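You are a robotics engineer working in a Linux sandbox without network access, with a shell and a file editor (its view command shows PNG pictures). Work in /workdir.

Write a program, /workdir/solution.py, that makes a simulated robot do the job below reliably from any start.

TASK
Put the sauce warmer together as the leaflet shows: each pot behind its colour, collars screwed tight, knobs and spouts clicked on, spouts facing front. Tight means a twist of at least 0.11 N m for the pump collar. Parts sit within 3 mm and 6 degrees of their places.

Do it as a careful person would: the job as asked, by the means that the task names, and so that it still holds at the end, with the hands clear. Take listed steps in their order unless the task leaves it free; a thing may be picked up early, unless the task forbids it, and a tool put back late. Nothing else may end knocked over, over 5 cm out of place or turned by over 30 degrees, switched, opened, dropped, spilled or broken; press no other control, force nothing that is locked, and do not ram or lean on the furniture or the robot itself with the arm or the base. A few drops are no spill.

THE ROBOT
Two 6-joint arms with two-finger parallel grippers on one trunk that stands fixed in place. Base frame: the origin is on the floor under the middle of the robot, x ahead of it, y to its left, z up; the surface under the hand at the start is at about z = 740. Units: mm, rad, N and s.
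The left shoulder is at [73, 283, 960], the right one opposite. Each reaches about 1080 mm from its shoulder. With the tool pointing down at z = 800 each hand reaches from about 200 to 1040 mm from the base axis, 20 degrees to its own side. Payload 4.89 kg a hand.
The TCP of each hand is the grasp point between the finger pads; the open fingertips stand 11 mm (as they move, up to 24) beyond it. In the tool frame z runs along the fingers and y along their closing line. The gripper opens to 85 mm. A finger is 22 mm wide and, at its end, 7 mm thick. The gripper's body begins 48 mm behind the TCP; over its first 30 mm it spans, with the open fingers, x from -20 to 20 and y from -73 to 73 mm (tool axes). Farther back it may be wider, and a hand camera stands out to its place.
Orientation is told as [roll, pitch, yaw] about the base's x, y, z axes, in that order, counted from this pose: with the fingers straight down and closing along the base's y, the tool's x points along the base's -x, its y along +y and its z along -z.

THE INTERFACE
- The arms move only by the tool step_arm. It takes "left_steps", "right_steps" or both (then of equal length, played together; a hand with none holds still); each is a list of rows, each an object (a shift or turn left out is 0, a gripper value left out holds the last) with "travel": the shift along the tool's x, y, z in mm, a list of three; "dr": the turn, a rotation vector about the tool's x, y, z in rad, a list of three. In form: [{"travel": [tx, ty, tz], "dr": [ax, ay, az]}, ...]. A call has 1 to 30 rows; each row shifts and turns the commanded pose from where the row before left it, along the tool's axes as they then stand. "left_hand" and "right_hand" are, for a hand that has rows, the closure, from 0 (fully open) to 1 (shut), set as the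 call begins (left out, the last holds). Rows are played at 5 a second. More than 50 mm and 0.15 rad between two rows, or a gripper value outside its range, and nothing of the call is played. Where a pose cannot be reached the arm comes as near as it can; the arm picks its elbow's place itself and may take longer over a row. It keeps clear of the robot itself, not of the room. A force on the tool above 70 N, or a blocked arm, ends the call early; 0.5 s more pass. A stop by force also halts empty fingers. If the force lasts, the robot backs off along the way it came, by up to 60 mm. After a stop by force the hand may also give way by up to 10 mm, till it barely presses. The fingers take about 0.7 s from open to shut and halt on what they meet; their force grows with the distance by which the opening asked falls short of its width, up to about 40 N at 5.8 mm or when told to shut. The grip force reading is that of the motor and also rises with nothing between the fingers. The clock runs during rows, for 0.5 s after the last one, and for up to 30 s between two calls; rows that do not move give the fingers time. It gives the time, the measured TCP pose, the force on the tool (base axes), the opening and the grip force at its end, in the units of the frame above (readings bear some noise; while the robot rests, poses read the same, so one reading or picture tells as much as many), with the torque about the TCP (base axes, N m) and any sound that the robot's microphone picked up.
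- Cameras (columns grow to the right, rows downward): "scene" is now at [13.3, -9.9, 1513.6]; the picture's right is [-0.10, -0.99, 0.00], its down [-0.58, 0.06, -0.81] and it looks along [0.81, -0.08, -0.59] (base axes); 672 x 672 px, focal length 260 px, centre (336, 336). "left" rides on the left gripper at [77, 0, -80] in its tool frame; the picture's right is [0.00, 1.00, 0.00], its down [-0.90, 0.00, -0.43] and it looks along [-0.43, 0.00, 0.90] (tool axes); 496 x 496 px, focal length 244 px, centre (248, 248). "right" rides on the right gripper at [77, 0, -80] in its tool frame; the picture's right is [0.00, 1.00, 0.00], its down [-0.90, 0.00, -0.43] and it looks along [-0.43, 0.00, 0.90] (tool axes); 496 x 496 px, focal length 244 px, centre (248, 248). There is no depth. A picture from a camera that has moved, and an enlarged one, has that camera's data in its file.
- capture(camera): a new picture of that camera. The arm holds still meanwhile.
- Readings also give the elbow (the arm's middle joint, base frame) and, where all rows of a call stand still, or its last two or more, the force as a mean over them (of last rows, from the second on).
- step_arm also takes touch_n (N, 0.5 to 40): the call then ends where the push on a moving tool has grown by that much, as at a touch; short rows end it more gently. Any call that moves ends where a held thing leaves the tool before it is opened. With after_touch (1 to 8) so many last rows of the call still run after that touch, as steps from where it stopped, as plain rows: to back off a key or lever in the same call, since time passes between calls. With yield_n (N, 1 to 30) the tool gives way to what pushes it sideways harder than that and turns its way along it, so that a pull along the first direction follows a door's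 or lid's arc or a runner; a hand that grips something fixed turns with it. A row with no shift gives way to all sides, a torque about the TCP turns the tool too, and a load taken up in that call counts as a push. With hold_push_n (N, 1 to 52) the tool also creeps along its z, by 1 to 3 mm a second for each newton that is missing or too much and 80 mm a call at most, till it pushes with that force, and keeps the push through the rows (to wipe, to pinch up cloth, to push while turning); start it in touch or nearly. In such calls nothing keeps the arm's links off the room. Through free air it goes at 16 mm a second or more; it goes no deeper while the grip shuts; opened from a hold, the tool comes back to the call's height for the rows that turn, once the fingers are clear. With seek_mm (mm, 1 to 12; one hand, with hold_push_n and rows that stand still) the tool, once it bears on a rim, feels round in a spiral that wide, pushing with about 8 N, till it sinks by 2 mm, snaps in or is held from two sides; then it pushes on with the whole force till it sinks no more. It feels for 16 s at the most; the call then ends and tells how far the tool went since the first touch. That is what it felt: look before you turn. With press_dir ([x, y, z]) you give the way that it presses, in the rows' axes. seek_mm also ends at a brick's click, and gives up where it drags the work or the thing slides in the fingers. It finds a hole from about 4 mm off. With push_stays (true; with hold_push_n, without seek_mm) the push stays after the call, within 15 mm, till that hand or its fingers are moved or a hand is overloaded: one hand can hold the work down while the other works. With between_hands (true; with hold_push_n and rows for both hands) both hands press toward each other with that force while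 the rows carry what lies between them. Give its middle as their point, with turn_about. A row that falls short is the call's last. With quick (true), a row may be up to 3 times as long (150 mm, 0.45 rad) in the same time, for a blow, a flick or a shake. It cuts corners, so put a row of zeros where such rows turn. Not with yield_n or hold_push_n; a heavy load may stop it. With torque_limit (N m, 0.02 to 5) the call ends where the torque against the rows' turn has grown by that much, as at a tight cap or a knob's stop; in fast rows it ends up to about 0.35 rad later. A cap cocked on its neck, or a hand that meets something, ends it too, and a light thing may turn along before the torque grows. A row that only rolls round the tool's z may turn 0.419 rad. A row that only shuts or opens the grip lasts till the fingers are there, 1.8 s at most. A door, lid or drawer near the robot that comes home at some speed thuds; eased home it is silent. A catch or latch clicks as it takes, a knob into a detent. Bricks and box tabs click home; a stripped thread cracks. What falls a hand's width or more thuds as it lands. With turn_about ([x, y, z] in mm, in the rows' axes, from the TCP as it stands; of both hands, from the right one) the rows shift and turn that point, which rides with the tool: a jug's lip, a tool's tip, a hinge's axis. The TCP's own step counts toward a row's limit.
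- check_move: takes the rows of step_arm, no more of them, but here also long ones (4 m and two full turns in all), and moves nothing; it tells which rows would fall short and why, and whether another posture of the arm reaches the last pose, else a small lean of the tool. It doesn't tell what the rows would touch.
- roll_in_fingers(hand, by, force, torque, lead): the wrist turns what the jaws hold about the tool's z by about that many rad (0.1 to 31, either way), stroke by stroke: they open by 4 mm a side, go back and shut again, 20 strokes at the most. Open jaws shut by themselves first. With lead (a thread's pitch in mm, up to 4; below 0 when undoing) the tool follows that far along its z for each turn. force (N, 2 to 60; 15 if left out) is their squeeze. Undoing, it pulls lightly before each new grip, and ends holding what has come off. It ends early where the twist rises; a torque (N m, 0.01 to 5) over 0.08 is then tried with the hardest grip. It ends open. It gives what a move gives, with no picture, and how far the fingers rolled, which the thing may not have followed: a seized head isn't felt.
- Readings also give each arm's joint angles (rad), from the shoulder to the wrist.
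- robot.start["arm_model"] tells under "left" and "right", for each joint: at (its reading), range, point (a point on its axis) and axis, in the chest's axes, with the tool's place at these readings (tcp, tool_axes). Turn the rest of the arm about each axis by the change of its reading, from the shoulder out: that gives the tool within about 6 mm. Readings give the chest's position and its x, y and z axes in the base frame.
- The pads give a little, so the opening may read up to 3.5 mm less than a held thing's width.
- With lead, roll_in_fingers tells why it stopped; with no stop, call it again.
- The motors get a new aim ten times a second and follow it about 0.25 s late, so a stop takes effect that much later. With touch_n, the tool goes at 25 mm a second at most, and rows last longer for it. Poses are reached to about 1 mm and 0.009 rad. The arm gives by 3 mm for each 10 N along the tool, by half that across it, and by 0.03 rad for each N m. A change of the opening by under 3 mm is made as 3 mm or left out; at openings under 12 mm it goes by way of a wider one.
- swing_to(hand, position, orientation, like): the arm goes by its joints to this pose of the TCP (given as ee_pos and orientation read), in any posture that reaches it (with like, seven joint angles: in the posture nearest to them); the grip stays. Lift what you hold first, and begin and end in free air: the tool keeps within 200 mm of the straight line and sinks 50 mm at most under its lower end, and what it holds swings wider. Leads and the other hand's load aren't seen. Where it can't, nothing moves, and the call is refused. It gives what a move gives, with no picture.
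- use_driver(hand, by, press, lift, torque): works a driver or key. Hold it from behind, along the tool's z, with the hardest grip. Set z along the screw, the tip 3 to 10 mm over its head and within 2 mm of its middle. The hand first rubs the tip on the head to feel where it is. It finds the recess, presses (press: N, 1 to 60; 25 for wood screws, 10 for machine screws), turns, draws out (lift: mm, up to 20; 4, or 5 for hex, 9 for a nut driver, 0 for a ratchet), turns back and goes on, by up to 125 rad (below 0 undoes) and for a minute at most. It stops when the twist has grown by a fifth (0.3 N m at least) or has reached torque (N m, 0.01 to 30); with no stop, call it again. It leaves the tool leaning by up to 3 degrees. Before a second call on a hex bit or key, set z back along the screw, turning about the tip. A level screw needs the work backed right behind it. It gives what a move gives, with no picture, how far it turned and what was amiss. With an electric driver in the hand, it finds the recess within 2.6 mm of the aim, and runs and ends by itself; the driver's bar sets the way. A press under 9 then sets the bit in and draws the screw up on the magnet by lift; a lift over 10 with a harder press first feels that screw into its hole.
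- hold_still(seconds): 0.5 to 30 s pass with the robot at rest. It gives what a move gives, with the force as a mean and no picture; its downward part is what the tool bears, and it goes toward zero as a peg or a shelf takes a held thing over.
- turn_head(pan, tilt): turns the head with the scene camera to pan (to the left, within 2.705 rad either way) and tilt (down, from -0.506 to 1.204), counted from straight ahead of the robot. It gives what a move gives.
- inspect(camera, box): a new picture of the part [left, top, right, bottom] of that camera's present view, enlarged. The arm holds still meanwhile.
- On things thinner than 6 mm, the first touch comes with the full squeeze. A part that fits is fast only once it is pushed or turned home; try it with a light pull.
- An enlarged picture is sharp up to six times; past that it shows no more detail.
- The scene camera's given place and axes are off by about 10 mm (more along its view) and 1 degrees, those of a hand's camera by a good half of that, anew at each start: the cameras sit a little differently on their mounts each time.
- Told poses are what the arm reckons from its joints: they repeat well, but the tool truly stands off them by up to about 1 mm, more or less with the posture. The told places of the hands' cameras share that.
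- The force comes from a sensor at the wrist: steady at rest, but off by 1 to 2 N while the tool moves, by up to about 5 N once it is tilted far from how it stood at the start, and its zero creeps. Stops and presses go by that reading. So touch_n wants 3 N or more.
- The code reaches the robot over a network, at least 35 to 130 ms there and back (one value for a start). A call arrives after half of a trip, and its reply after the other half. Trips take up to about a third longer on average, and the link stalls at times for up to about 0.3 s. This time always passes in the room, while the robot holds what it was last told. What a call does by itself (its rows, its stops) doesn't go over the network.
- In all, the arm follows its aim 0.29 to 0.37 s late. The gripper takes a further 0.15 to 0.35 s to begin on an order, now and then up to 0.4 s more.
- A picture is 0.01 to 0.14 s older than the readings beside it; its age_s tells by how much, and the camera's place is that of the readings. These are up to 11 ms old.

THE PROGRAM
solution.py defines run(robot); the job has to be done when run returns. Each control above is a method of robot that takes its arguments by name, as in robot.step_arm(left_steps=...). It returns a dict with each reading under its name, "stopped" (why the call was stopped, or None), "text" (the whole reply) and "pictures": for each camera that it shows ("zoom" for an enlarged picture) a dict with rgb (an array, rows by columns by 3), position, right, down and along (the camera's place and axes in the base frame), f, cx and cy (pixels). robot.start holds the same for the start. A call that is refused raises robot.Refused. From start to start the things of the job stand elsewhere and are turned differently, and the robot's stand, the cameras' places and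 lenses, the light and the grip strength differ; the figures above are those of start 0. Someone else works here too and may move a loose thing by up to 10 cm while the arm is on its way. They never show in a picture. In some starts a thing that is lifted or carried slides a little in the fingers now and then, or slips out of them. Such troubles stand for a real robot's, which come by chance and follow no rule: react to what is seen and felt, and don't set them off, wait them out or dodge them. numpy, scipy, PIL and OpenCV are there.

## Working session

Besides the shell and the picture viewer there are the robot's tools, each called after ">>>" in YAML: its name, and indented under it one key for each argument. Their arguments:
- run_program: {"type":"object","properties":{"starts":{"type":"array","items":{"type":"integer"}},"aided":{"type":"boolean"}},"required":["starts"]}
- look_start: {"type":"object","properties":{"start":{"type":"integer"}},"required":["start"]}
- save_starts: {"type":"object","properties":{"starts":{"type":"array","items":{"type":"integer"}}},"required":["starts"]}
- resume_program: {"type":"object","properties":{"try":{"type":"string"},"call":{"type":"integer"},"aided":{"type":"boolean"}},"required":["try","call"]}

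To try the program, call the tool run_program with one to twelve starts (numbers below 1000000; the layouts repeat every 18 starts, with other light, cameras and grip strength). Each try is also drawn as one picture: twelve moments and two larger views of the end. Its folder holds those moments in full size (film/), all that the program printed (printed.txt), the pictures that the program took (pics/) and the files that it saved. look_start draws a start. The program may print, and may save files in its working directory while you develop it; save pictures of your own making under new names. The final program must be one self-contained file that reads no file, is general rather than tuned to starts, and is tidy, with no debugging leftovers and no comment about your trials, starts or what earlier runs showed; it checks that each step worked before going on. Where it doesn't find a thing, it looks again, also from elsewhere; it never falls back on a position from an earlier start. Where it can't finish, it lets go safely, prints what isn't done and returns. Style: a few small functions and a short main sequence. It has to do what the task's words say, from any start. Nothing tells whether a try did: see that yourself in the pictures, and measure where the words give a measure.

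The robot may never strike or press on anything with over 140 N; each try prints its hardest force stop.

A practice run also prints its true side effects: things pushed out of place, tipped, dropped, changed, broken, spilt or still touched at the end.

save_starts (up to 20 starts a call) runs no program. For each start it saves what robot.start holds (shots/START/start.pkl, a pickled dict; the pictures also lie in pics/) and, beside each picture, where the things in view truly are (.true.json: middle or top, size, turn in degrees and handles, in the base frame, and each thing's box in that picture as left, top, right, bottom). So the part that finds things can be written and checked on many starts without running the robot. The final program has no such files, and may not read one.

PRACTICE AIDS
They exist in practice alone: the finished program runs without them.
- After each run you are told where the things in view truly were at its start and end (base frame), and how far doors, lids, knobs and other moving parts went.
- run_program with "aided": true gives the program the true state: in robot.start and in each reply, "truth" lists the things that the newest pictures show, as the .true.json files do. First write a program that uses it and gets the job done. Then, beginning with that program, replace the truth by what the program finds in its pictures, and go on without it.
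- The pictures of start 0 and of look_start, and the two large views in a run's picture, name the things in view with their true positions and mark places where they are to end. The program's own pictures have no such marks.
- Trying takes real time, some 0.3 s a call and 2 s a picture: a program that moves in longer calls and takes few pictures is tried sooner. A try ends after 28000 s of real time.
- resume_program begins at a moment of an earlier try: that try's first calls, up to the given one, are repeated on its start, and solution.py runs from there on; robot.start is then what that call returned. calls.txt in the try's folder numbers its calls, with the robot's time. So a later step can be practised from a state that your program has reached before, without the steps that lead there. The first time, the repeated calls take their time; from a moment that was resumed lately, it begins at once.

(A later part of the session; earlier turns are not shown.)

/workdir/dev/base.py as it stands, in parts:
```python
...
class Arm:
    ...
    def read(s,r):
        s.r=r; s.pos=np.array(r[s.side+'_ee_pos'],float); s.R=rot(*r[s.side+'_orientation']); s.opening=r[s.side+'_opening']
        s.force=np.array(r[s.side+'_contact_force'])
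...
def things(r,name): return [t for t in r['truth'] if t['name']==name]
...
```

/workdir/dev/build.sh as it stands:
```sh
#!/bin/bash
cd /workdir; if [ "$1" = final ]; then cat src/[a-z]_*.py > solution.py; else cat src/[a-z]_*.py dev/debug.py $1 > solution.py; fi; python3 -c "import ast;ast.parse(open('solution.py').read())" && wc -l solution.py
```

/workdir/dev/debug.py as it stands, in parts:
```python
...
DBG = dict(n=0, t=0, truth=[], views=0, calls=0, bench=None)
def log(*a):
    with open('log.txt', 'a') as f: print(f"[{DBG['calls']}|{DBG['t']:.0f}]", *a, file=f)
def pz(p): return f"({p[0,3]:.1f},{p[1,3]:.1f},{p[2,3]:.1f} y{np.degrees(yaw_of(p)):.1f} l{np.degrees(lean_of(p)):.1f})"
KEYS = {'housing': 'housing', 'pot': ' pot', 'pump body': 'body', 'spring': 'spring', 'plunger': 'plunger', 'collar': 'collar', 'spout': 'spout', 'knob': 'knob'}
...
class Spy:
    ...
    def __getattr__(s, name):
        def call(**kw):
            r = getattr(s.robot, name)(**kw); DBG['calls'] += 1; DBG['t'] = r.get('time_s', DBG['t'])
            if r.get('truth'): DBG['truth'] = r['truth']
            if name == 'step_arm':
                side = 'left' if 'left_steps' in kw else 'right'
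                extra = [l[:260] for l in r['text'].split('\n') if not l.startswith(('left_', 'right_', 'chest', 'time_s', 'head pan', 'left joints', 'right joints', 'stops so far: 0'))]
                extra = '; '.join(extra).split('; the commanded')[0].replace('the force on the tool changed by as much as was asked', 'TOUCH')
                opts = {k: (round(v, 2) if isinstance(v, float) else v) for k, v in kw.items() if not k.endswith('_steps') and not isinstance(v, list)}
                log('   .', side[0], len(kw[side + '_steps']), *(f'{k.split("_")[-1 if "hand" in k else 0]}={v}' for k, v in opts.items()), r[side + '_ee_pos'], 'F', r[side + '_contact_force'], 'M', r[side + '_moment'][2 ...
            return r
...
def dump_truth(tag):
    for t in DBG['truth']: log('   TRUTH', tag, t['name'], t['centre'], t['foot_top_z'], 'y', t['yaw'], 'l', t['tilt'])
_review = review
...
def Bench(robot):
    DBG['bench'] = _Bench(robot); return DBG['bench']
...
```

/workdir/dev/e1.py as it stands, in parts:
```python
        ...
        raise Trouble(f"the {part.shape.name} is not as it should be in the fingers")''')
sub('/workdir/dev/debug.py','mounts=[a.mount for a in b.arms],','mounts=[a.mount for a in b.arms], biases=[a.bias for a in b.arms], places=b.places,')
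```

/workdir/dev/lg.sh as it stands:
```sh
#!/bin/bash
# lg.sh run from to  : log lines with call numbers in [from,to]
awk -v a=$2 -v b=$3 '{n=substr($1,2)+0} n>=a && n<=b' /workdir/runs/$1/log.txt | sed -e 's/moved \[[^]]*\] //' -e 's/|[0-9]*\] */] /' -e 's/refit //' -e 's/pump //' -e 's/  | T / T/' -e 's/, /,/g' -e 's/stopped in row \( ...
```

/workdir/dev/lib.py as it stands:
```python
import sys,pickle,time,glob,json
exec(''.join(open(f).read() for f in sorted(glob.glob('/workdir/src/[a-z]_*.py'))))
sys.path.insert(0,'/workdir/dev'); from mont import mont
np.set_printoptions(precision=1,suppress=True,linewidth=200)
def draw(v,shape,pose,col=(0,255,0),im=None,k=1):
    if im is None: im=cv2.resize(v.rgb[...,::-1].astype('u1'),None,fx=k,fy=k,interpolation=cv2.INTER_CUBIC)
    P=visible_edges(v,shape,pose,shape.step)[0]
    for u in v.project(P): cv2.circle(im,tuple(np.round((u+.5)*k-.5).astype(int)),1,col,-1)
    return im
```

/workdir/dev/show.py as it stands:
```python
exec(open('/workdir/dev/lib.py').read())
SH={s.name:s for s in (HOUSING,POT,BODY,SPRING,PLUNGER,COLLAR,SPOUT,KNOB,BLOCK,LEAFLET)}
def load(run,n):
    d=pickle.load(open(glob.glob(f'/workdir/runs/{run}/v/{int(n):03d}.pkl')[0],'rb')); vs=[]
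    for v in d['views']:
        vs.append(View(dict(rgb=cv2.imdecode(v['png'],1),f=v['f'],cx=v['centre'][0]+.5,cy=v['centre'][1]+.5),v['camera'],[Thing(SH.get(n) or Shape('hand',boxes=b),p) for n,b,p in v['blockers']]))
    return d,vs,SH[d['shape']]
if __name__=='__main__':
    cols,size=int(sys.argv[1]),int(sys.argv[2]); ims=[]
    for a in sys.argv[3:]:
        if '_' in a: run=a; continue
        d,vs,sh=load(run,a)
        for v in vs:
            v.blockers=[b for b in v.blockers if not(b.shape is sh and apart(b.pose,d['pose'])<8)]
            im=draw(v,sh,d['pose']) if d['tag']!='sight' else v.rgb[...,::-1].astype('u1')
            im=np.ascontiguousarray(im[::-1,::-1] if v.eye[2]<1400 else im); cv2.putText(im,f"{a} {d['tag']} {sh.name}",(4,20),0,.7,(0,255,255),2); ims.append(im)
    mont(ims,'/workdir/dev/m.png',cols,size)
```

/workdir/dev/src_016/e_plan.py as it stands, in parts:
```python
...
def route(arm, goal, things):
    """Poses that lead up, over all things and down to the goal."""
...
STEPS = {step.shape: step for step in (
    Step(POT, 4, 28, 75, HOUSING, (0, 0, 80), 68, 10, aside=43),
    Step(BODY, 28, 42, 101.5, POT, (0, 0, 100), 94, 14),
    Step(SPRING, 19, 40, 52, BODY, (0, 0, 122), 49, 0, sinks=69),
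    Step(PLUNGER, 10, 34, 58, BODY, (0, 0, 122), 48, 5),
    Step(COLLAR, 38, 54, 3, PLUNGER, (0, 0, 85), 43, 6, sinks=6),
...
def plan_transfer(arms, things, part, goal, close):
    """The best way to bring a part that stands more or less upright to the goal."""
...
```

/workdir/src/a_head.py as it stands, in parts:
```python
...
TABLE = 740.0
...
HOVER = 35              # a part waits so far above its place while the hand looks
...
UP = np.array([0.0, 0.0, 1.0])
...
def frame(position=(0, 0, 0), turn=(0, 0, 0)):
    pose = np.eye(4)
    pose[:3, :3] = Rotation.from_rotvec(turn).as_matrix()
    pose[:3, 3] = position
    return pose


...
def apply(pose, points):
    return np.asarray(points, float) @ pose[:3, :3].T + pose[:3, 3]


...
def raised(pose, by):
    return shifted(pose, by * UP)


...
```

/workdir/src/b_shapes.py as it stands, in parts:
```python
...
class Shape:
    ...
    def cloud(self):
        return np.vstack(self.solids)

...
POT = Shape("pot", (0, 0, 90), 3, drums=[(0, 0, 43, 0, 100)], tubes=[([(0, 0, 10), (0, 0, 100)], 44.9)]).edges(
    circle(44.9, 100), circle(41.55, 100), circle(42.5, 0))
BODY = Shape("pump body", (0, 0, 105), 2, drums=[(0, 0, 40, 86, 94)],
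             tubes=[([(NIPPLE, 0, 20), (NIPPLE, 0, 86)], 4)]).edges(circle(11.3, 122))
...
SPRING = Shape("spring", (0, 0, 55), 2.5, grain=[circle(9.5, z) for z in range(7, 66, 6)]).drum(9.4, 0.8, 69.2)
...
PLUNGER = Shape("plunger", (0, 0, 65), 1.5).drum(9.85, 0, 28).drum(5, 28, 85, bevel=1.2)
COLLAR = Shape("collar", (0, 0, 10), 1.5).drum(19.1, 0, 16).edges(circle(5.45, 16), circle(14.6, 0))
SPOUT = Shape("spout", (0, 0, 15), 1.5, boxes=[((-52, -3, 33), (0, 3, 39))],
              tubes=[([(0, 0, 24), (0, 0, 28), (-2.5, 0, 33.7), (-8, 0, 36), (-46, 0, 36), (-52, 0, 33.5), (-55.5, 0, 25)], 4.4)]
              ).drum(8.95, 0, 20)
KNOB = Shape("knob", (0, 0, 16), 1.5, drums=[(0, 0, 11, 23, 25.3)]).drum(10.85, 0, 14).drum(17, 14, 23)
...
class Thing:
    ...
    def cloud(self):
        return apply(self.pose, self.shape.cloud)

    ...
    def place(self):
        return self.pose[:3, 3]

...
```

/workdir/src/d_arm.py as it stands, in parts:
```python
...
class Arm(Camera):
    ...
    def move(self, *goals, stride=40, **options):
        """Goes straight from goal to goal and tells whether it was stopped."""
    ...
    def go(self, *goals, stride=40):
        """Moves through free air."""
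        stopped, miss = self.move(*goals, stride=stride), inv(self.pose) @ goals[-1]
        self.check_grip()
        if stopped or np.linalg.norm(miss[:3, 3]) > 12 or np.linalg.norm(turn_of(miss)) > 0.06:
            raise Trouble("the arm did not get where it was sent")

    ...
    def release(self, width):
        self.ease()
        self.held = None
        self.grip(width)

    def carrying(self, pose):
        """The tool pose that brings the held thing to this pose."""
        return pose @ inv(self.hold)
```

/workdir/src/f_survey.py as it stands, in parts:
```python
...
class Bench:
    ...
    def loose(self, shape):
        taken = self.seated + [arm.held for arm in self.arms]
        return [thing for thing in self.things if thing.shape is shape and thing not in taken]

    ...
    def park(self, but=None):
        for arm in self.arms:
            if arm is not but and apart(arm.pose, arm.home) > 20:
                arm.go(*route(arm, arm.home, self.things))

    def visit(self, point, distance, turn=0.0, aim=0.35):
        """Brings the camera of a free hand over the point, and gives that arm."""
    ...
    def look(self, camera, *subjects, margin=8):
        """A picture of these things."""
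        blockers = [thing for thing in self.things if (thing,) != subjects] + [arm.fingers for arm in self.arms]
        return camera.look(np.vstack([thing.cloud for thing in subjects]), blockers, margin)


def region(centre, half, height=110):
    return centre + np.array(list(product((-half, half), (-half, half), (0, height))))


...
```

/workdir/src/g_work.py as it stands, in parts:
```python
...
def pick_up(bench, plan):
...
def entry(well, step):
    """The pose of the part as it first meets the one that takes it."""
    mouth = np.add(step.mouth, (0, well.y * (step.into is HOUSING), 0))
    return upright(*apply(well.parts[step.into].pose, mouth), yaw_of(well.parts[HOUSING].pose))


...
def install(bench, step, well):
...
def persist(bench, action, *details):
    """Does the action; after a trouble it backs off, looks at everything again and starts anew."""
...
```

```bash
cd /workdir; dev/lg.sh 014_start4 150 166 200; echo; dev/lg.sh 014_start4 440 452 200; echo; dev/lg.sh 016_start17 136 146 200; echo; dev/lg.sh 018_start10 148 158 200; dev/lg.sh 018_start10 290 300 200; cat runs/014_start4/printed.txt | head -20
```

```text
[150] . l 1 hand=0.53 [796.8,124.3,910.7] F [0.2,1.2,0.8] M -0.03 w 40.6 
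[151] . l 5 [796.8,124.4,970.6] F [0.5,1.2,0.2] M -0.04 w 40.6 
[151] > install spring right
[151] > pick_up right cost 0.1 tilt 0.12 yaw 0.00 spin 0.52 (910.7,-412.0,740.0 y0.0 l0.0)
[152] . r 1 hand=0.53 [379.9,-599.2,1056.6] F [0.1,0.0,0.0] M 0.0 w 41.7 
[153] . l 22 [379.2,598.9,1055.4] F [0.4,-0.1,0.5] M -0.02 w 40.6 
[154] . r 21 [907.3,-411.8,907.9] F [-0.4,0.3,-0.1] M -0.02 w 41.7 
[155] spring 47 (910.1,-412.2,739.9 y-0.0 l0.1) q0.82 Td(1.1,-0.3,-0.1) y-168 l0
[156] . r 4 [907.6,-412.7,848.1] F [-0.1,0.4,-0.2] M -0.02 w 41.7 
[157] spring 48 (909.4,-412.1,739.5 y0.0 l0.1) q0.83 Td(0.4,-0.1,-0.5) y-168 l0
[158] . r 2 [906.6,-411.9,848.5] F [-0.1,0.7,0.1] M -0.02 w 41.7 
[159] . r 12 touch=4 [906.2,-412.1,817.3] F [0.0,0.1,-0.1] M 0.0 w 41.7 
[160] . r 1 hand=1.0 [906.2,-412.0,817.4] F [0.2,0.2,0.1] M -0.01 w 18.3 
[161] . r 4 [905.9,-411.8,847.0] F [0.0,0.5,-0.4] M -0.04 w 18.3 
[162] . r 19 [906.0,-411.9,949.2] F [0.1,0.0,-0.3] M -0.03 w 0.0 row4 the held thing left the tool
[162] !!! TROUBLE the arm did not get where it was sent
[162] > back_off 
[163] . l 1 hand=0.36 [379.2,598.9,1055.4] F [0.2,0.0,0.7] M -0.02 w 54.2 
[164] . l 2 [379.2,598.9,1055.4] F [0.2,-0.1,0.2] M -0.02 w 54.2 
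[165] . r 1 hand=0.81 [905.9,-411.9,949.4] F [0.1,0.3,-0.2] M -0.03 w 16.0 
[166] . r 6 [905.6,-411.8,999.2] F [-0.2,0.1,-0.2] M -0.02 w 16.0 

[440] . r 1 hand=0.6 [381.3,-601.4,1052.6] F [0.4,-0.2,0.0] M -0.01 w 33.5 
[441] . l 22 [380.7,599.8,1054.6] F [0.4,-0.2,0.2] M -0.03 w 34.3 
[442] . r 19 [785.5,-304.2,901.4] F [0.4,-0.4,0.1] M -0.01 w 33.5 
[443] spout 131 (783.9,-304.2,764.0 y1.0 l0.1) q0.83 Td(0.4,0.3,0.0) y1 l0
[444] . r 4 [784.3,-304.4,841.4] F [0.2,0.1,-0.2] M 0.0 w 33.5 
[445] spout 132 (783.9,-304.5,764.2 y1.1 l0.1) q0.89 Td(0.4,0.0,0.2) y1 l0
[446] . r 2 [783.1,-304.5,841.6] F [0.2,0.2,0.1] M 0.0 w 33.5 
[447] . r 17 touch=4 [784.0,-305.4,794.4] F [0.2,-0.2,0.1] M 0.0 w 33.5 
[448] . r 1 hand=1.0 [784.0,-305.4,794.6] F [0.4,-0.2,0.2] M 0.01 w 17.9 
[449] . r 4 [784.8,-304.0,824.1] F [0.6,0.1,0.0] M -0.02 w 0.0 row4 the held thing left the tool
[449] !!! TROUBLE the arm did not get where it was sent
[449] > back_off 
[450] . l 1 hand=0.41 [380.7,599.8,1054.6] F [0.2,-0.5,-0.3] M -0.03 w 50.3 
[451] . l 2 [380.7,599.8,1054.6] F [0.4,-0.4,-0.1] M -0.03 w 50.3 
[452] . r 1 hand=0.81 [784.8,-304.0,824.0] F [0.6,0.0,0.1] M -0.02 w 16.0 

[136] . l 1 hand=1.0 [852.8,88.9,882.9] F [0.3,0.8,0.4] M 0.0 w 27.2 
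[137] . l 1 torque=0.3 [852.7,88.8,882.9] F [0.1,0.6,0.3] M -0.01 w 27.2 
[138] . l 1 hand=0.51 [852.7,88.8,882.9] F [0.3,0.6,0.0] M 0.01 w 41.6 
[139] . l 4 [852.6,88.7,933.3] F [0.0,0.3,-0.7] M -0.01 w 41.6 
[139] > see_nipple 
[140] . l 6 [855.2,85.3,973.1] F [-0.1,0.6,-0.1] M -0.01 w 41.6 
[141] body 43 (852.2,88.8,758.0 y-4.5 l0.1) q0.90 Td(0.3,-0.2,0.0) y-4 l0
[141] orient (852.2,88.8,758.0 y-4.5 l0.1) turned 0 support 38 of 46
[141] body 44 (852.2,88.8,758.0 y-4.5 l0.1) q0.90 Td(0.3,-0.2,0.0) y-4 l0
[141] > install spring left
[141] > pick_up left cost 0.4 tilt 0.00 world 0.00 w19 at [-0.  0. 52.] yaw 0.00 spin -0.26 (838.6,387.0,740.2 y0.0 l0.0)
[142] . l 1 hand=0.53 [855.2,85.3,973.1] F [0.3,0.9,-0.3] M -0.02 w 41.6 
[143] . l 14 [840.3,387.5,907.6] F [0.2,0.5,0.0] M 0.0 w 41.6 
[144] spring 45 (838.1,387.1,740.2 y0.0 l0.0) q0.47 Td(-123.9,299.1,-0.2) y-122 l0
[144] !!! TROUBLE the spring is not where it was
[144] > back_off 
[145] . l 1 hand=0.36 [840.3,387.4,907.6] F [0.0,0.3,-0.3] M 0.0 w 54.7 
[146] . l 5 [840.3,387.5,947.9] F [0.0,0.4,-0.4] M -0.01 w 54.7 

[148] . r 13 touch=4 [969.5,-433.8,865.2] F [0.3,-2.0,-0.8] M 0.16 w 42.0 
[149] . r 1 hand=1.0 [969.4,-433.8,865.3] F [-0.6,-1.9,-0.6] M 0.13 w 27.9 
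[150] . r 4 [969.4,-433.6,895.0] F [-0.1,-1.8,-3.7] M 0.07 w 27.9 
[151] . r 19 [860.9,-32.2,1014.4] F [-1.6,-0.8,-2.4] M 0.17 w 27.9 
[152] see_held body 48 (876.0,-40.2,887.9 y-2.2 l0.6) q0.85 Td(0.5,0.4,-1.1) y1 l1
[153] pot 49 (873.7,-38.4,751.3 y-17.6 l0.0) q0.99 Td(-0.3,0.6,-0.7) y-12 l0
[154] . r 6 [859.8,-29.2,1012.9] F [-1.8,0.2,-1.9] M 0.1 w 27.9 
[155] see_held body 50 (873.8,-38.4,886.3 y-2.1 l0.2) q0.86 Td(-0.1,0.8,-0.7) y1 l0
[155] !!! TROUBLE there is no clear way for the arm
[155] > back_off 
[156] . r 5 [859.5,-29.5,1052.4] F [-2.0,0.3,-1.8] M 0.08 w 27.9 
[157] . r 25 [381.4,-600.7,1055.8] F [0.1,0.0,-2.4] M 0.0 w 27.9 
[158] TRUTH review sauce warmer housing [875.0,20.0,780.0] [740.0,820.0] y -92.0 l 0
[158] TRUTH review brown sauce pot [877.0,80.0,802.0] [752.0,852.0] y -94.0 l 0
[158] TRUTH review body [877.0,80.0,819.0] [758.0,880.0] y -92.0 l 0
[158] TRUTH review spring [1053.0,304.0,775.0] [740.0,810.0] y -63.0 l 0
[158] TRUTH review plunger [794.0,326.0,786.0] [744.0,829.0] y -80.0 l 0
[158] TRUTH review orange sauce pot [874.0,-39.0,802.0] [752.0,852.0] y -102.0 l 0
[158] TRUTH review body [349.0,-601.0,998.0] [908.0,1088.0] y -65.0 l 43
[158] TRUTH review spring [954.0,-295.0,775.0] [740.0,810.0] y 34.0 l 0
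[158] TRUTH review plunger [777.0,-233.0,786.0] [744.0,829.0] y -75.0 l 0
[158] TRUTH review collar [720.0,83.0,748.0] [740.0,756.0] y -68.0 l 0
[158] TRUTH review spout [759.0,373.0,785.0] [764.0,806.0] y -80.0 l 0
[158] TRUTH review knob [686.0,215.0,753.0] [740.0,766.0] y 2.0 l 0
[158] TRUTH review collar [737.0,-16.0,748.0] [740.0,756.0] y -122.0 l 0
[158] TRUTH review spout [765.0,-290.0,785.0] [764.0,806.0] y -75.0 l 0
[158] TRUTH review knob [676.0,-85.0,753.0] [740.0,766.0] y -98.0 l 0
[158] > review 
[290] plunger 96 (775.8,-232.8,743.6 y14.7 l0.1) q0.90 Td(-1.3,0.2,0.1) y15 l0
[291] . r 2 [769.4,-234.3,869.2] F [-0.9,-0.9,0.0] M 0.04 w 34.1 
[292] . r 15 touch=4 [770.5,-234.4,827.3] F [-0.9,-0.6,0.0] M 0.03 w 34.1 
[293] . r 1 hand=1.0 [770.5,-234.5,827.3] F [-0.9,-0.9,0.1] M 0.05 w 10.0 
[294] . r 4 [770.5,-234.7,856.9] F [-1.1,-0.8,-0.7] M 0.03 w 10.0 
[295] . r 14 [869.8,-42.4,998.6] F [-1.1,-0.8,-0.6] M 0.02 w 10.0 
[296] see_held plunger 97 (876.5,-40.1,914.5 y27.8 l1.9) q0.65 Td(-0.8,1.5,-1.0) y28 l1
[297] . l 23 [784.9,94.4,1142.3] F [1.0,1.2,0.3] M -0.08 w 34.5 
[298] see_held2 plunger 98 (875.0,-40.9,914.1 y27.7 l0.9) q0.50 Td(-0.2,-0.2,-1.4) y28 l1
[298] !!! TROUBLE the plunger is not as it should be in the fingers
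[298] > back_off 
[299] . l 1 hand=0.41 [784.9,94.4,1142.3] F [1.2,1.1,0.5] M -0.08 w 50.4 
[300] . l 5 [784.8,94.1,1182.6] F [1.0,1.5,0.0] M -0.09 w 50.4 
the arm did not get where it was sent.
the arm did not get where it was sent.
the spout is not where it was.
the spout is not where it was.
the spout is not where it was.
the spout is not where it was.
the spout is not where it was.
Not done: it has been tried often enough.
```

```bash
cd /workdir; grep -v '   \.' runs/019_start14/log.txt | grep -v TRUTH | awk '{n=substr($1,2)+0} n>=1066' | grep "collar\|TROUBLE" | cut -c1-220 | head -16
```

```text
[1066|3169] > install collar right
[1070|3182]   refit collar 354 (795.6,-186.4,740.0 y1.1 l0.0) moved [0.52 0.07 0.06] q0.88  | T d(-0.4,0.6,0.0) y1 l0
[1072|3184]   refit collar 355 (795.4,-186.8,739.9 y1.3 l0.1) moved [-0.16 -0.31 -0.09] q0.87  | T d(-0.6,0.2,-0.1) y1 l0
[1077|3193]   DROP collar (795.7,-187.0,875.6 y1.2 l0.1)
[1079|3196] !!! TROUBLE the fingers do not hold the collar
[1092|3210]   spot_fallen collar 363 4s 0.82(831.6,-196.6,755.2 y39.8 l178.5) 0.66(754.6,-237.1,784.1 y-98.8 l89.3) 0.66(860.9,-153.8,835.6 y90.6 l72.6)  | T d(-0.2,-0.5,-0.8) y-110 l180
[1096|3221]   see_around collar 364 (831.5,-196.8,739.9 y121.7 l0.7) moved [ -0.07  -0.2  -15.29] q0.69  | T d(-0.6,-0.8,-0.1) y-110 l180
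[1096|3221] > install collar right
[1099|3230]   refit collar 365 (831.6,-196.6,740.1 y121.4 l0.0) moved [0.15 0.18 0.2 ] q0.80  | T d(-0.4,-0.6,0.1) y-110 l180
[1101|3232]   refit collar 366 (831.2,-197.0,740.3 y121.2 l0.0) moved [-0.42 -0.44  0.21] q0.88  | T d(-0.8,-1.0,0.3) y-110 l180
[1107|3243]   see_held collar 367 (849.2,-85.2,951.5 y60.1 l0.3) moved [-0.18 -0.34 -0.22] q0.84  | T d(-0.8,-0.2,-0.5) y-171 l180
[1115|3256]   see_held collar 370 (849.5,-85.3,951.8 y60.1 l0.3) moved [ 0.07 -0.01 -0.08] q0.85  | T d(-0.5,-0.3,-0.2) y-171 l180
[1117|3261]   see_held2 collar 371 (850.3,-85.0,951.2 y60.1 l0.5) moved [ 0.85  0.23 -0.73] q0.83  | T d(0.2,-1.1,-0.8) y-171 l180
[1127|3281]   see_held collar 374 (850.2,-85.5,952.2 y60.2 l0.2) moved [-0.47 -0.16  0.41] q0.80  | T d(-0.8,-0.5,-0.8) y-171 l180
[1129|3287]   see_held2 collar 375 (850.7,-85.4,951.8 y60.2 l0.2) moved [-0.   -0.04  0.07] q0.78  | T d(-0.4,-0.4,-0.2) y-171 l180
[1138|3302]   see_held collar 378 (850.2,-85.3,951.5 y60.2 l0.1) moved [-0.54 -0.13  0.38] q0.82  | T d(-0.8,-0.3,-0.5) y-171 l180
```

```bash
cd /workdir; python3 dev/show.py 4 380 019_start14 363 364 366 371 314
```

```text
(no output)
```

View /workdir/dev/m.png

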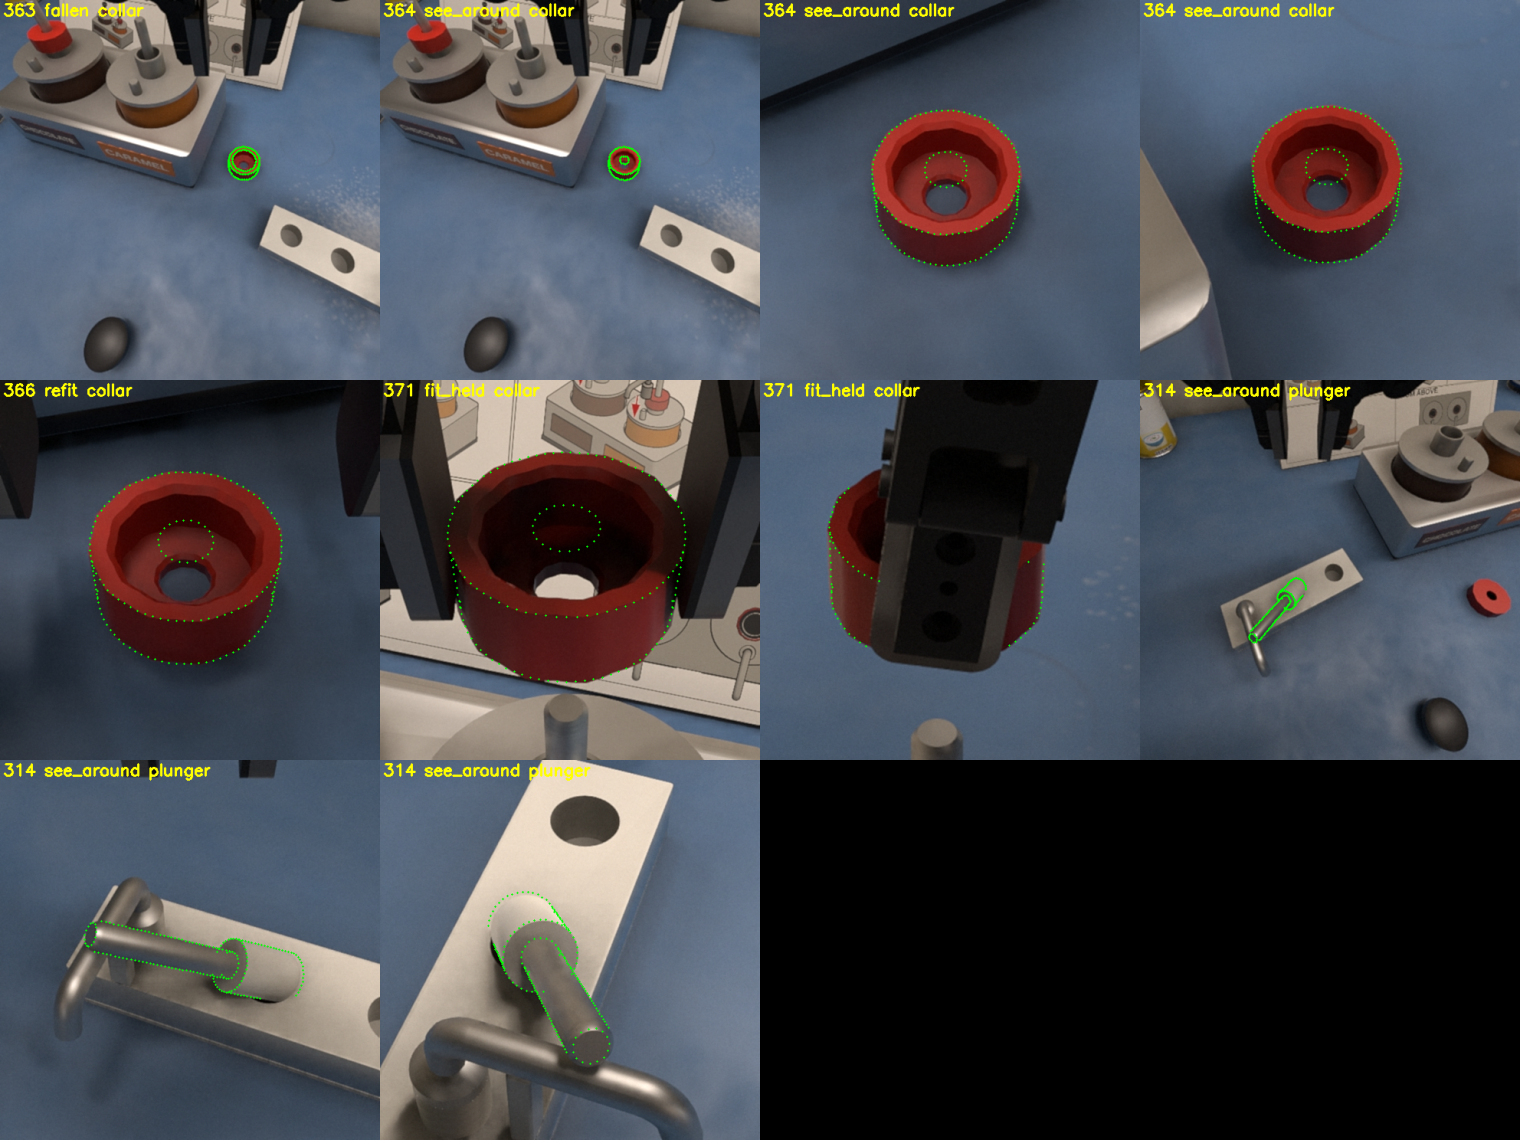

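```bash
cd /workdir; cat > dev/x_data.py <<'EOF'
RNG = np.random.default_rng()
def pack(v): return dict(png=cv2.imencode('.png', v.rgb.astype('u1'))[1], f=v.f, centre=v.centre, camera=v.camera, blockers=[(b.shape.name, b.shape.boxes if b.shape.name == 'hand' else None, b.pose) for b in v.blockers])
def drop_one(bench, shape, well, n):
    step = STEPS[shape]; part = min(bench.loose(shape), key=lambda t: -t.place[1] * well.y)
    goal = raised(entry(well, STEPS[BODY if BODY not in well.parts else SPRING]), 0)
    plan = plan_transfer(bench.arms, bench.things, part, goal, well.parts.values())
    pick_up(bench, plan); arm = plan.arm
    way = route(arm, arm.carrying(raised(goal, HOVER) @ frame(turn=plan.spin * UP)), bench.things)
    k = int(RNG.integers(0, max(2, len(way) - 3))) if RNG.random() < 0.6 else 0
    arm.go(*(way[:k + 1] if k else [raised(arm.pose, RNG.uniform(1, 60))]))
    at = part.pose.copy(); w = arm.opening
    arm.move(arm.pose @ frame((RNG.uniform(-15, 15), RNG.uniform(-15, 15), 0), (0, RNG.uniform(-.1, .1), 0)), stride=8, **{arm.name + '_hand': float(1 - (w + 8) / 85)})
    arm.held = None; bench.things.remove(part); arm.move(raised(arm.pose, 40)); bench.park()
    bench.head.robot.capture(camera='scene'); scene = list(DBG['truth'])
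    centre = np.r_[apply(at, shape.cloud).mean(0)[:2], TABLE]
    head = bench.head.look(region(centre, 165), bench.things, margin=0)
    arm = bench.visit(centre, 320, aim=0.1)
    over = arm.look(region(centre, 140, 50), bench.things + [arm.fingers], margin=0)
    bench.head.robot.capture(camera=arm.name); scene += list(DBG['truth'])
    known = [t.middle for t in bench.things if t.shape is shape] + DBG.setdefault('gone' + shape.name, [])
    ts = [t for t in scene if KEYS[shape.name] in t['name'] and all(np.hypot(*(np.array(t['centre']) - m)[:2]) > 22 for m in known)]
    if not ts: log('LOST', shape.name, pz(at)); return
    t = min(ts, key=lambda t: np.linalg.norm(t['centre'] - centre)); DBG['gone' + shape.name].append(np.array(t['centre']))
    log('FELL', shape.name, pz(at), '->', t['centre'], t['foot_top_z'], 'y', t['yaw'], 'l', t['tilt'], 'dist', round(np.hypot(*(t['centre'] - centre)[:2])))
    close = []
    if t['centre'][2] > 700:
        c = np.array(t['centre']) + RNG.normal(0, 4, 3); likely = Thing(shape, frame(c - shape.cloud.mean(0)))
        close = [bench.look(bench.visit(c, 230, turn), likely, margin=30) for turn in (0.8, -0.8)]
    pickle.dump(dict(shape=shape.name, at=at, truth=t, scene=scene, centre=centre, things=[(x.shape.name, x.pose) for x in bench.things], views=[pack(v) for v in [over, head] + close]), open(f'fall_{n}.pkl', 'wb'))
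def _run(robot):
    bench = Bench(robot); persist(bench, survey); n = 0
    for step, well in product([STEPS[POT], STEPS[BODY]], bench.wells):
        if step.shape is BODY and well.name == 'right' and RNG.random() < 0.6: continue
        with suppress(Trouble): install(bench, step, well)
    for shape, well in product([BODY, SPRING, PLUNGER, COLLAR, SPOUT, KNOB], bench.wells):
        if shape in well.parts or not bench.loose(shape): continue
        n += 1
        try: drop_one(bench, shape, well, n)
        except Exception as e:
            log('skip', shape.name, repr(e))
            for arm in bench.arms:
                arm.held = None; arm.release(54); arm.move(raised(arm.pose, 40))
    bench.park()
EOF
python3 - <<'EOF'
import re
s=open('/workdir/dev/debug.py').read()
s=s.replace("if r.get('truth'): DBG['truth'] = r['truth']","if r.get('truth'): DBG['truth'] = r['truth']\n            if DBG['t'] > DBG.get('cap', 2400): raise SystemExit('time cap')")
open('/workdir/dev/debug.py','w').write(s)
EOF
dev/build.sh dev/x_data.py
```

```text
1541 solution.py
```

>>> run_program:
  starts: [0,2,9,16]
  aided: true

```text
start 0: the program ran to its end; ended at 662 s after 362 calls; force stops 0; side effects: warmer knob on the floor; picture: runs/020_start0/film.png
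truly, at the start (base frame, mm): sauce warmer housing middle [811.0, 67.0, 780.0], turned -93.0 degrees; brown sauce pot middle [838.0, -174.0, 790.0], turned -8.0 degrees; pump body middle [955.0, 479.0, 801.0], turned -169.0 degrees; pump spring middle [782.0, 273.0, 775.0], turned 81.0 degrees; plunger middle [729.0, 293.0, 786.0], turned -93.0 degrees; orange sauce pot middle [895.0, 273.0, 790.0], turned -92.0 degrees; pump body middle [987.0, -325.0, 801.0], turned -73.0 degrees; pump spring middle [825.0, -324.0, 775.0], turned 171.0 degrees; plunger middle [732.0, -180.0, 786.0], turned -100.0 degrees; pump collar middle [692.0, 165.0, 748.0], turned -90.0 degrees; spout middle [706.0, 346.0, 785.0], turned -93.0 degrees; pump knob middle [628.0, 160.0, 753.0], turned -137.0 degrees; pump collar middle [644.0, 38.0, 748.0], turned -68.0 degrees; spout middle [698.0, -227.0, 785.0], turned -100.0 degrees; pump knob middle [695.0, -46.0, 753.0], turned -79.0 degrees; draining block middle [732.0, -180.0, 768.0], turned -100.0 degrees
truly, at the end (base frame, mm): sauce warmer housing middle [811.0, 67.0, 780.0], turned -93.0 degrees; brown sauce pot middle [815.0, 126.0, 802.0], turned 4.0 degrees; pump body middle [816.0, 126.0, 819.0], turned -93.0 degrees; pump spring middle [864.0, 267.0, 750.0], turned -119.0 degrees; plunger middle [807.0, 218.0, 749.0], turned -106.0 degrees; orange sauce pot middle [808.0, 6.0, 802.0], turned -109.0 degrees; pump body middle [809.0, 7.0, 819.0], turned -95.0 degrees; pump spring middle [853.0, -238.0, 750.0], turned -105.0 degrees; plunger middle [785.0, -48.0, 862.0], turned -95.0 degrees; pump collar middle [779.0, 132.0, 867.0], turned -90.0 degrees; spout middle [662.0, 378.0, 748.0], turned -69.0 degrees; pump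 knob middle [407.0, 131.0, 15.0], turned -70.0 degrees; pump collar middle [648.0, 39.0, 748.0], turned -66.0 degrees; spout middle [614.0, -25.0, 748.0], turned -41.0 degrees; pump knob middle [700.0, -117.0, 753.0], turned 58.0 degrees

start 2: the program ran to its end; ended at 679 s after 361 calls; force stops 0; side effects: warmer knob on the floor; warmer spring on the floor; warmer plunger on the floor; picture: runs/020_start2/film.png
truly, at the start (base frame, mm): sauce warmer housing middle [808.0, 70.0, 780.0], turned -89.0 degrees; brown sauce pot middle [894.0, -138.0, 790.0], turned -91.0 degrees; pump body middle [890.0, 508.0, 801.0], turned 148.0 degrees; pump spring middle [696.0, 259.0, 775.0], turned 17.0 degrees; plunger middle [775.0, 321.0, 786.0], turned -72.0 degrees; orange sauce pot middle [900.0, 326.0, 790.0], turned -98.0 degrees; pump body middle [968.0, -256.0, 801.0], turned 172.0 degrees; pump spring middle [612.0, -82.0, 775.0], turned -117.0 degrees; plunger middle [746.0, -159.0, 786.0], turned -97.0 degrees; pump collar middle [701.0, 74.0, 748.0], turned -93.0 degrees; spout middle [735.0, 363.0, 785.0], turned -72.0 degrees; pump knob middle [633.0, 205.0, 753.0], turned 11.0 degrees; pump collar middle [648.0, 4.0, 748.0], turned -100.0 degrees; spout middle [715.0, -208.0, 785.0], turned -97.0 degrees; pump knob middle [671.0, -63.0, 753.0], turned -119.0 degrees; draining block middle [775.0, 321.0, 768.0], turned -72.0 degrees
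truly, at the end (base frame, mm): sauce warmer housing middle [808.0, 70.0, 780.0], turned -89.0 degrees; brown sauce pot middle [808.0, 130.0, 802.0], turned -106.0 degrees; pump body middle [807.0, 130.0, 819.0], turned -90.0 degrees; pump spring middle [746.0, 218.0, 750.0], turned 72.0 degrees; orange sauce pot middle [809.0, 10.0, 802.0], turned -126.0 degrees; pump body middle [810.0, 10.0, 819.0], turned -90.0 degrees; pump spring middle [746.0, -156.0, 10.0], turned -113.0 degrees; plunger middle [829.0, -9.0, 9.0], turned 133.0 degrees; pump collar middle [701.0, 78.0, 748.0], turned -94.0 degrees; spout middle [752.0, 280.0, 756.0], turned 7.0 degrees; pump knob middle [389.0, 434.0, 13.0], turned -21.0 degrees; pump collar middle [667.0, 1.0, 748.0], turned -101.0 degrees; spout middle [679.0, -157.0, 748.0], turned 162.0 degrees; pump knob middle [676.0, -64.0, 753.0], turned -110.0 degrees

start 9: the program crashed; ended at 127 s after 63 calls; force stops 0; side effects: none; picture: runs/020_start9/film.png
truly, at the start (base frame, mm): sauce warmer housing middle [876.0, 48.0, 780.0], turned -76.0 degrees; brown sauce pot middle [916.0, -160.0, 790.0], turned -93.0 degrees; pump body middle [946.0, 426.0, 801.0], turned 91.0 degrees; pump spring middle [698.0, 53.0, 775.0], turned 171.0 degrees; plunger middle [840.0, 304.0, 786.0], turned -87.0 degrees; orange sauce pot middle [978.0, 291.0, 790.0], turned -84.0 degrees; pump body middle [993.0, -316.0, 801.0], turned 87.0 degrees; pump spring middle [735.0, -409.0, 775.0], turned 117.0 degrees; plunger middle [770.0, -242.0, 786.0], turned -89.0 degrees; pump collar middle [705.0, 124.0, 748.0], turned -180.0 degrees; spout middle [812.0, 354.0, 785.0], turned -87.0 degrees; pump knob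 middle [684.0, 189.0, 753.0], turned -134.0 degrees; pump collar middle [702.0, -53.0, 748.0], turned -72.0 degrees; spout middle [745.0, -294.0, 785.0], turned -89.0 degrees; pump knob middle [694.0, -139.0, 753.0], turned -95.0 degrees; draining block middle [840.0, 304.0, 768.0], turned -87.0 degrees
truly, at the end (base frame, mm): sauce warmer housing middle [876.0, 48.0, 780.0], turned -76.0 degrees; brown sauce pot middle [863.0, 106.0, 802.0], turned -79.0 degrees; pump body middle [946.0, 426.0, 801.0], turned 91.0 degrees; pump spring middle [698.0, 53.0, 775.0], turned 171.0 degrees; plunger middle [840.0, 304.0, 786.0], turned -87.0 degrees; orange sauce pot middle [1047.0, 330.0, 790.0], turned -85.0 degrees; pump body middle [993.0, -316.0, 801.0], turned 87.0 degrees; pump spring middle [735.0, -409.0, 775.0], turned 117.0 degrees; plunger middle [770.0, -242.0, 786.0], turned -89.0 degrees; pump collar middle [705.0, 124.0, 748.0], turned -180.0 degrees; spout middle [812.0, 354.0, 785.0], turned -87.0 degrees; pump knob middle [684.0, 189.0, 753.0], turned -134.0 degrees; pump collar middle [702.0, -53.0, 748.0], turned -72.0 degrees; spout middle [745.0, -294.0, 785.0], turned -89.0 degrees; pump knob middle [694.0, -139.0, 753.0], turned -95.0 degrees; draining block middle [840.0, 304.0, 768.0], turned -87.0 degrees
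,
       [-42.46,   1.85,   0.  ],
       [-42.5 ,   0.  ,   0.  ],
       [-42.46,  -1.85,   0.  ],
       [-42.34,  -3.7 ,   0.  ],
       [-42.14,  -5.55,   0.  ],
       [-41.85,  -7.38,   0.  ],
       [-41.49,  -9.2 ,   0.  ],
       [-41.05, -11.  ,   0.  ],
       [-40.53, -12.78,   0.  ],
       [-39.94, -14.54,   0.  ],
       [-39.26, -16.26,   0.  ],
       [-38.52, -17.96,   0.  ],
       [-37.7 , -19.62,   0.  ],
       [-36.81, -21.25,   0.  ],
       [-35.84, -22.84,   0.  ],
       [-34.81, -24.38,   0.  ],
       [-33.72, -25.87,   0.  ],
       [-32.56, -27.32,   0.  ],
       [-31.33, -28.71,   0.  ],
       [-30.05, -30.05,   0.  ],
       [-28.71, -31.33,   0.  ],
       [-27.32, -32.56,   0.  ],
       [-25.87, -33.72,   0.  ],
       [-24.38, -34.81,   0.  ],
       [-22.84, -35.84,   0.  ],
       [-21.25, -36.81,   0.  ],
       [-19.62, -37.7 ,   0.  ],
       [-17.96, -38.52,   0.  ],
       [-16.26, -39.26,   0.  ],
       [-14.54, -39.94,   0.  ],
       [-12.78, -40.53,   0.  ],
       [-11.  , -41.05,   0.  ],
       [ -9.2 , -41.49,   0.  ],
       [ -7.38, -41.85,   0.  ],
       [ -5.55, -42.14,   0.  ],
       [ -3.7 , -42.34,   0.  ],
       [ -1.85, -42.46,   0.  ],
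       [ -0.  , -42.5 ,   0.  ],
       [  1.85, -42.46,   0.  ],
       [  3.7 , -42.34,   0.  ],
       [  5.55, -42.14,   0.  ],
       [  7.38, -41.85,   0.  ],
       [  9.2 , -41.49,   0.  ],
       [ 11.  , -41.05,   0.  ],
       [ 12.78, -40.53,   0.  ],
       [ 14.54, -39.94,   0.  ],
       [ 16.26, -39.26,   0.  ],
       [ 17.96, -38.52,   0.  ],
       [ 19.62, -37.7 ,   0.  ],
       [ 21.25, -36.81,   0.  ],
       [ 22.84, -35.84,   0.  ],
       [ 24.38, -34.81,   0.  ],
       [ 25.87, -33.72,   0.  ],
       [ 27.32, -32.56,   0.  ],
       [ 28.71, -31.33,   0.  ],
       [ 30.05, -30.05,   0.  ],
       [ 31.33, -28.71,   0.  ],
       [ 32.56, -27.32,   0.  ],
       [ 33.72, -25.87,   0.  ],
       [ 34.81, -24.38,   0.  ],
       [ 35.84, -22.84,   0.  ],
       [ 36.81, -21.25,   0.  ],
       [ 37.7 , -19.62,   0.  ],
       [ 38.52, -17.96,   0.  ],
       [ 39.26, -16.26,   0.  ],
       [ 39.94, -14.54,   0.  ],
       [ 40.53, -12.78,   0.  ],
       [ 41.05, -11.  ,   0.  ],
       [ 41.49,  -9.2 ,   0.  ],
       [ 41.85,  -7.38,   0.  ],
       [ 42.14,  -5.55,   0.  ],
       [ 42.34,  -3.7 ,   0.  ],
       [ 42.46,  -1.85,   0.  ],
       [ 42.5 ,  -0.  ,   0.  ]])], tubes=[([(0, 0, 10), (0, 0, 100)], 44.9)], grain=[])

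start 16: the program ran to its end; ended at 662 s after 347 calls; force stops 0; side effects: warmer collar on the floor; picture: runs/020_start16/film.png
truly, at the start (base frame, mm): sauce warmer housing middle [872.0, 90.0, 780.0], turned -90.0 degrees; brown sauce pot middle [881.0, -105.0, 790.0], turned -78.0 degrees; pump body middle [968.0, 502.0, 801.0], turned -68.0 degrees; pump spring middle [895.0, 246.0, 775.0], turned -24.0 degrees; plunger middle [817.0, 329.0, 786.0], turned -95.0 degrees; orange sauce pot middle [922.0, 334.0, 790.0], turned -98.0 degrees; pump body middle [917.0, -270.0, 801.0], turned 34.0 degrees; pump spring middle [765.0, -296.0, 775.0], turned 41.0 degrees; plunger middle [753.0, -176.0, 786.0], turned -101.0 degrees; pump collar middle [705.0, 184.0, 748.0], turned 52.0 degrees; spout middle [796.0, 383.0, 785.0], turned -95.0 degrees; pump knob middle [722.0, 292.0, 753.0], turned 159.0 degrees; pump collar middle [734.0, 66.0, 748.0], turned -97.0 degrees; spout middle [718.0, -223.0, 785.0], turned -101.0 degrees; pump knob middle [688.0, 4.0, 753.0], turned -89.0 degrees; draining block middle [753.0, -176.0, 768.0], turned -101.0 degrees
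truly, at the end (base frame, mm): sauce warmer housing middle [872.0, 90.0, 780.0], turned -90.0 degrees; brown sauce pot middle [872.0, 150.0, 802.0], turned -62.0 degrees; pump body middle [872.0, 149.0, 819.0], turned -89.0 degrees; pump spring middle [896.0, 249.0, 775.0], turned -16.0 degrees; plunger middle [825.0, 294.0, 806.0], turned -93.0 degrees; orange sauce pot middle [872.0, 29.0, 802.0], turned -112.0 degrees; pump body middle [883.0, -127.0, 778.0], turned 12.0 degrees; pump spring middle [712.0, -289.0, 750.0], turned 77.0 degrees; plunger middle [752.0, -177.0, 786.0], turned -90.0 degrees; pump collar middle [757.0, 184.0, 748.0], turned -21.0 degrees; spout middle [804.0, 384.0, 775.0], turned -97.0 degrees; pump knob middle [768.0, 241.0, 753.0], turned 44.0 degrees; pump collar middle [523.0, -794.0, 8.0], turned -31.0 degrees; spout middle [757.0, -179.0, 766.0], turned -128.0 degrees; pump knob middle [718.0, 2.0, 753.0], turned -80.0 degrees
```

```bash
cd /workdir; grep -h "FELL\|LOST\|skip" runs/020_start*/log.txt | cut -c1-200; dev/lg.sh 020_start9 50 64 160 | grep -v "^\[[0-9]*\] \." | head -12
```

```text
[155|297] FELL spring (781.9,273.4,807.9 y-0.2 l0.2) -> [850.0, 242.0, 750.0] [736.0, 763.0] y 61.0 l 90 dist 75
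[178|340] FELL spring (821.0,-224.1,885.7 y3.4 l0.1) -> [853.0, -238.0, 750.0] [737.0, 762.0] y -105.0 l 90 dist 35
[201|382] FELL plunger (752.5,244.6,886.9 y-7.5 l0.0) -> [807.0, 218.0, 749.0] [731.0, 766.0] y -106.0 l 95 dist 60
[224|424] FELL plunger (786.0,-46.5,902.4 y-5.2 l0.3) -> [785.0, -48.0, 862.0] [820.0, 905.0] y -95.0 l 0 dist 2
[247|467] FELL collar (794.6,132.5,908.1 y9.9 l0.2) -> [784.0, 132.0, 875.0] [853.0, 897.0] y -84.0 l 38 dist 11
[269|501] FELL collar (644.3,38.5,800.8 y0.1 l0.2) -> [648.0, 39.0, 748.0] [740.0, 756.0] y -66.0 l 0 dist 3
[291|534] FELL spout (743.4,313.6,880.3 y-2.7 l0.1) -> [662.0, 378.0, 748.0] [734.0, 763.0] y -69.0 l 105 dist 99
[314|572] FELL spout (722.7,-230.5,848.8 y-9.6 l0.2) -> [614.0, -25.0, 748.0] [734.0, 763.0] y -41.0 l 105 dist 229
[337|615] FELL knob (788.8,131.4,908.3 y10.0 l0.4) -> [407.0, 131.0, 15.0] [-12.0, 42.0] y -70.0 l 67 dist 382
[356|651] FELL knob (694.6,-45.2,829.2 y0.5 l0.0) -> [700.0, -117.0, 753.0] [740.0, 766.0] y 58.0 l 180 dist 72
[119|240] FELL pump body (897.6,-136.9,880.2 y-3.4 l0.2) -> [883.0, -127.0, 778.0] [711.0, 846.0] y 12.0 l 76 dist 14
[142|285] FELL spring (894.8,245.2,779.9 y-0.0 l0.1) -> [896.0, 249.0, 775.0] [740.0, 810.0] y -16.0 l 0 dist 4
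[165|330] FELL spring (764.3,-296.4,821.1 y-0.0 l0.1) -> [712.0, -289.0, 750.0] [736.0, 763.0] y 77.0 l 90 dist 53
[188|373] FELL plunger (824.8,303.5,880.6 y-6.6 l0.2) -> [825.0, 294.0, 806.0] [764.0, 849.0] y -94.0 l 0 dist 10
[210|413] FELL plunger (752.1,-175.1,875.2 y-10.9 l0.1) -> [754.0, -164.0, 794.0] [750.0, 837.0] y -89.0 l 22 dist 11
[233|457] FELL collar (731.5,178.8,881.8 y0.0 l0.0) -> [757.0, 184.0, 748.0] [740.0, 756.0] y -21.0 l 180 dist 26
[255|496] FELL collar (817.3,44.1,882.5 y0.3 l0.3) -> [523.0, -794.0, 8.0] [0.0, 16.0] y -31.0 l 180 dist 888
[273|525] FELL spout (821.1,381.5,832.0 y-5.6 l0.0) -> [804.0, 384.0, 775.0] [737.0, 813.0] y -98.0 l 80 dist 12
[296|567] FELL spout (741.7,-227.5,845.3 y-10.7 l0.1) -> [757.0, -179.0, 766.0] [751.0, 781.0] y -128.0 l 77 dist 52
[319|610] FELL knob (763.8,251.3,886.8 y-0.0 l0.0) -> [768.0, 241.0, 753.0] [740.0, 766.0] y 44.0 l 180 dist 11
[341|649] FELL knob (719.5,9.1,877.2 y-0.6 l0.2) -> [718.0, 2.0, 753.0] [740.0, 766.0] y -80.0 l 0 dist 7
[159|317] FELL spring (696.6,258.3,813.6 y-0.5 l0.4) -> [752.0, 239.0, 750.0] [736.0, 763.0] y 73.0 l 90 dist 59
[181|355] FELL spring (611.3,-82.6,810.8 y0.0 l0.1) -> [746.0, -156.0, 10.0] [-4.0, 23.0] y -113.0 l 90 dist 153
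[200|389] FELL plunger (774.9,319.5,797.4 y17.7 l0.1) -> [1038.0, 310.0, 749.0] [734.0, 764.0] y 106.0 l 92 dist 263
[223|433] FELL plunger (746.4,-160.4,874.9 y-6.6 l0.1) -> [709.0, -182.0, 765.0] [732.0, 798.0] y -25.0 l 121 dist 43
[246|476] FELL collar (701.1,72.8,784.1 y-0.3 l0.4) -> [701.0, 78.0, 748.0] [740.0, 756.0] y -94.0 l 0 dist 5
[268|512] FELL collar (648.8,3.7,795.2 y-0.3 l0.2) -> [667.0, 1.0, 748.0] [740.0, 756.0] y -101.0 l 0 dist 18
[290|547] FELL spout (759.7,369.3,808.8 y17.0 l0.1) -> [752.0, 280.0, 756.0] [733.0, 778.0] y 7.0 l 141 dist 88
[313|587] FELL spout (740.2,-211.9,830.2 y-4.7 l0.3) -> [679.0, -157.0, 748.0] [734.0, 763.0] y 162.0 l 105 dist 78
[336|630] FELL knob (732.4,160.2,897.1 y-0.0 l0.0) -> [389.0, 434.0, 13.0] [0.0, 26.0] y -21.0 l 180 dist 439
[355|666] FELL knob (670.8,-63.9,827.2 y0.4 l0.1) -> [676.0, -64.0, 753.0] [740.0, 766.0] y -110.0 l 0 dist 5
[57] pot 16 (862.6,106.1,751.8 y14.1 l0.0) q1.00 Td(-0.4,0.1,-0.2) y11 l0
[57] > install pot right
[57] > pick_up left cost 0.4 tilt 0.38 world 0.38 w4 at [ -7. -43.  79.] yaw -0.26 spin -0.52 (978.1,290.6,740.0 y0.1 l0.0)
[61] pot 17 (977.6,290.7,739.9 y-0.1 l0.1) q1.00 Td(-0.4,-0.2,-0.1) y6 l0
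[63] pot 18 (971.0,289.0,740.1 y0.1 l0.1) q0.26 Td(-76.0,-40.9,0.1) y5 l0
[63] !!! TROUBLE the pot is not where it was
[63] > install body left
[63] !!! CRASH Traceback (most recent call last):
```

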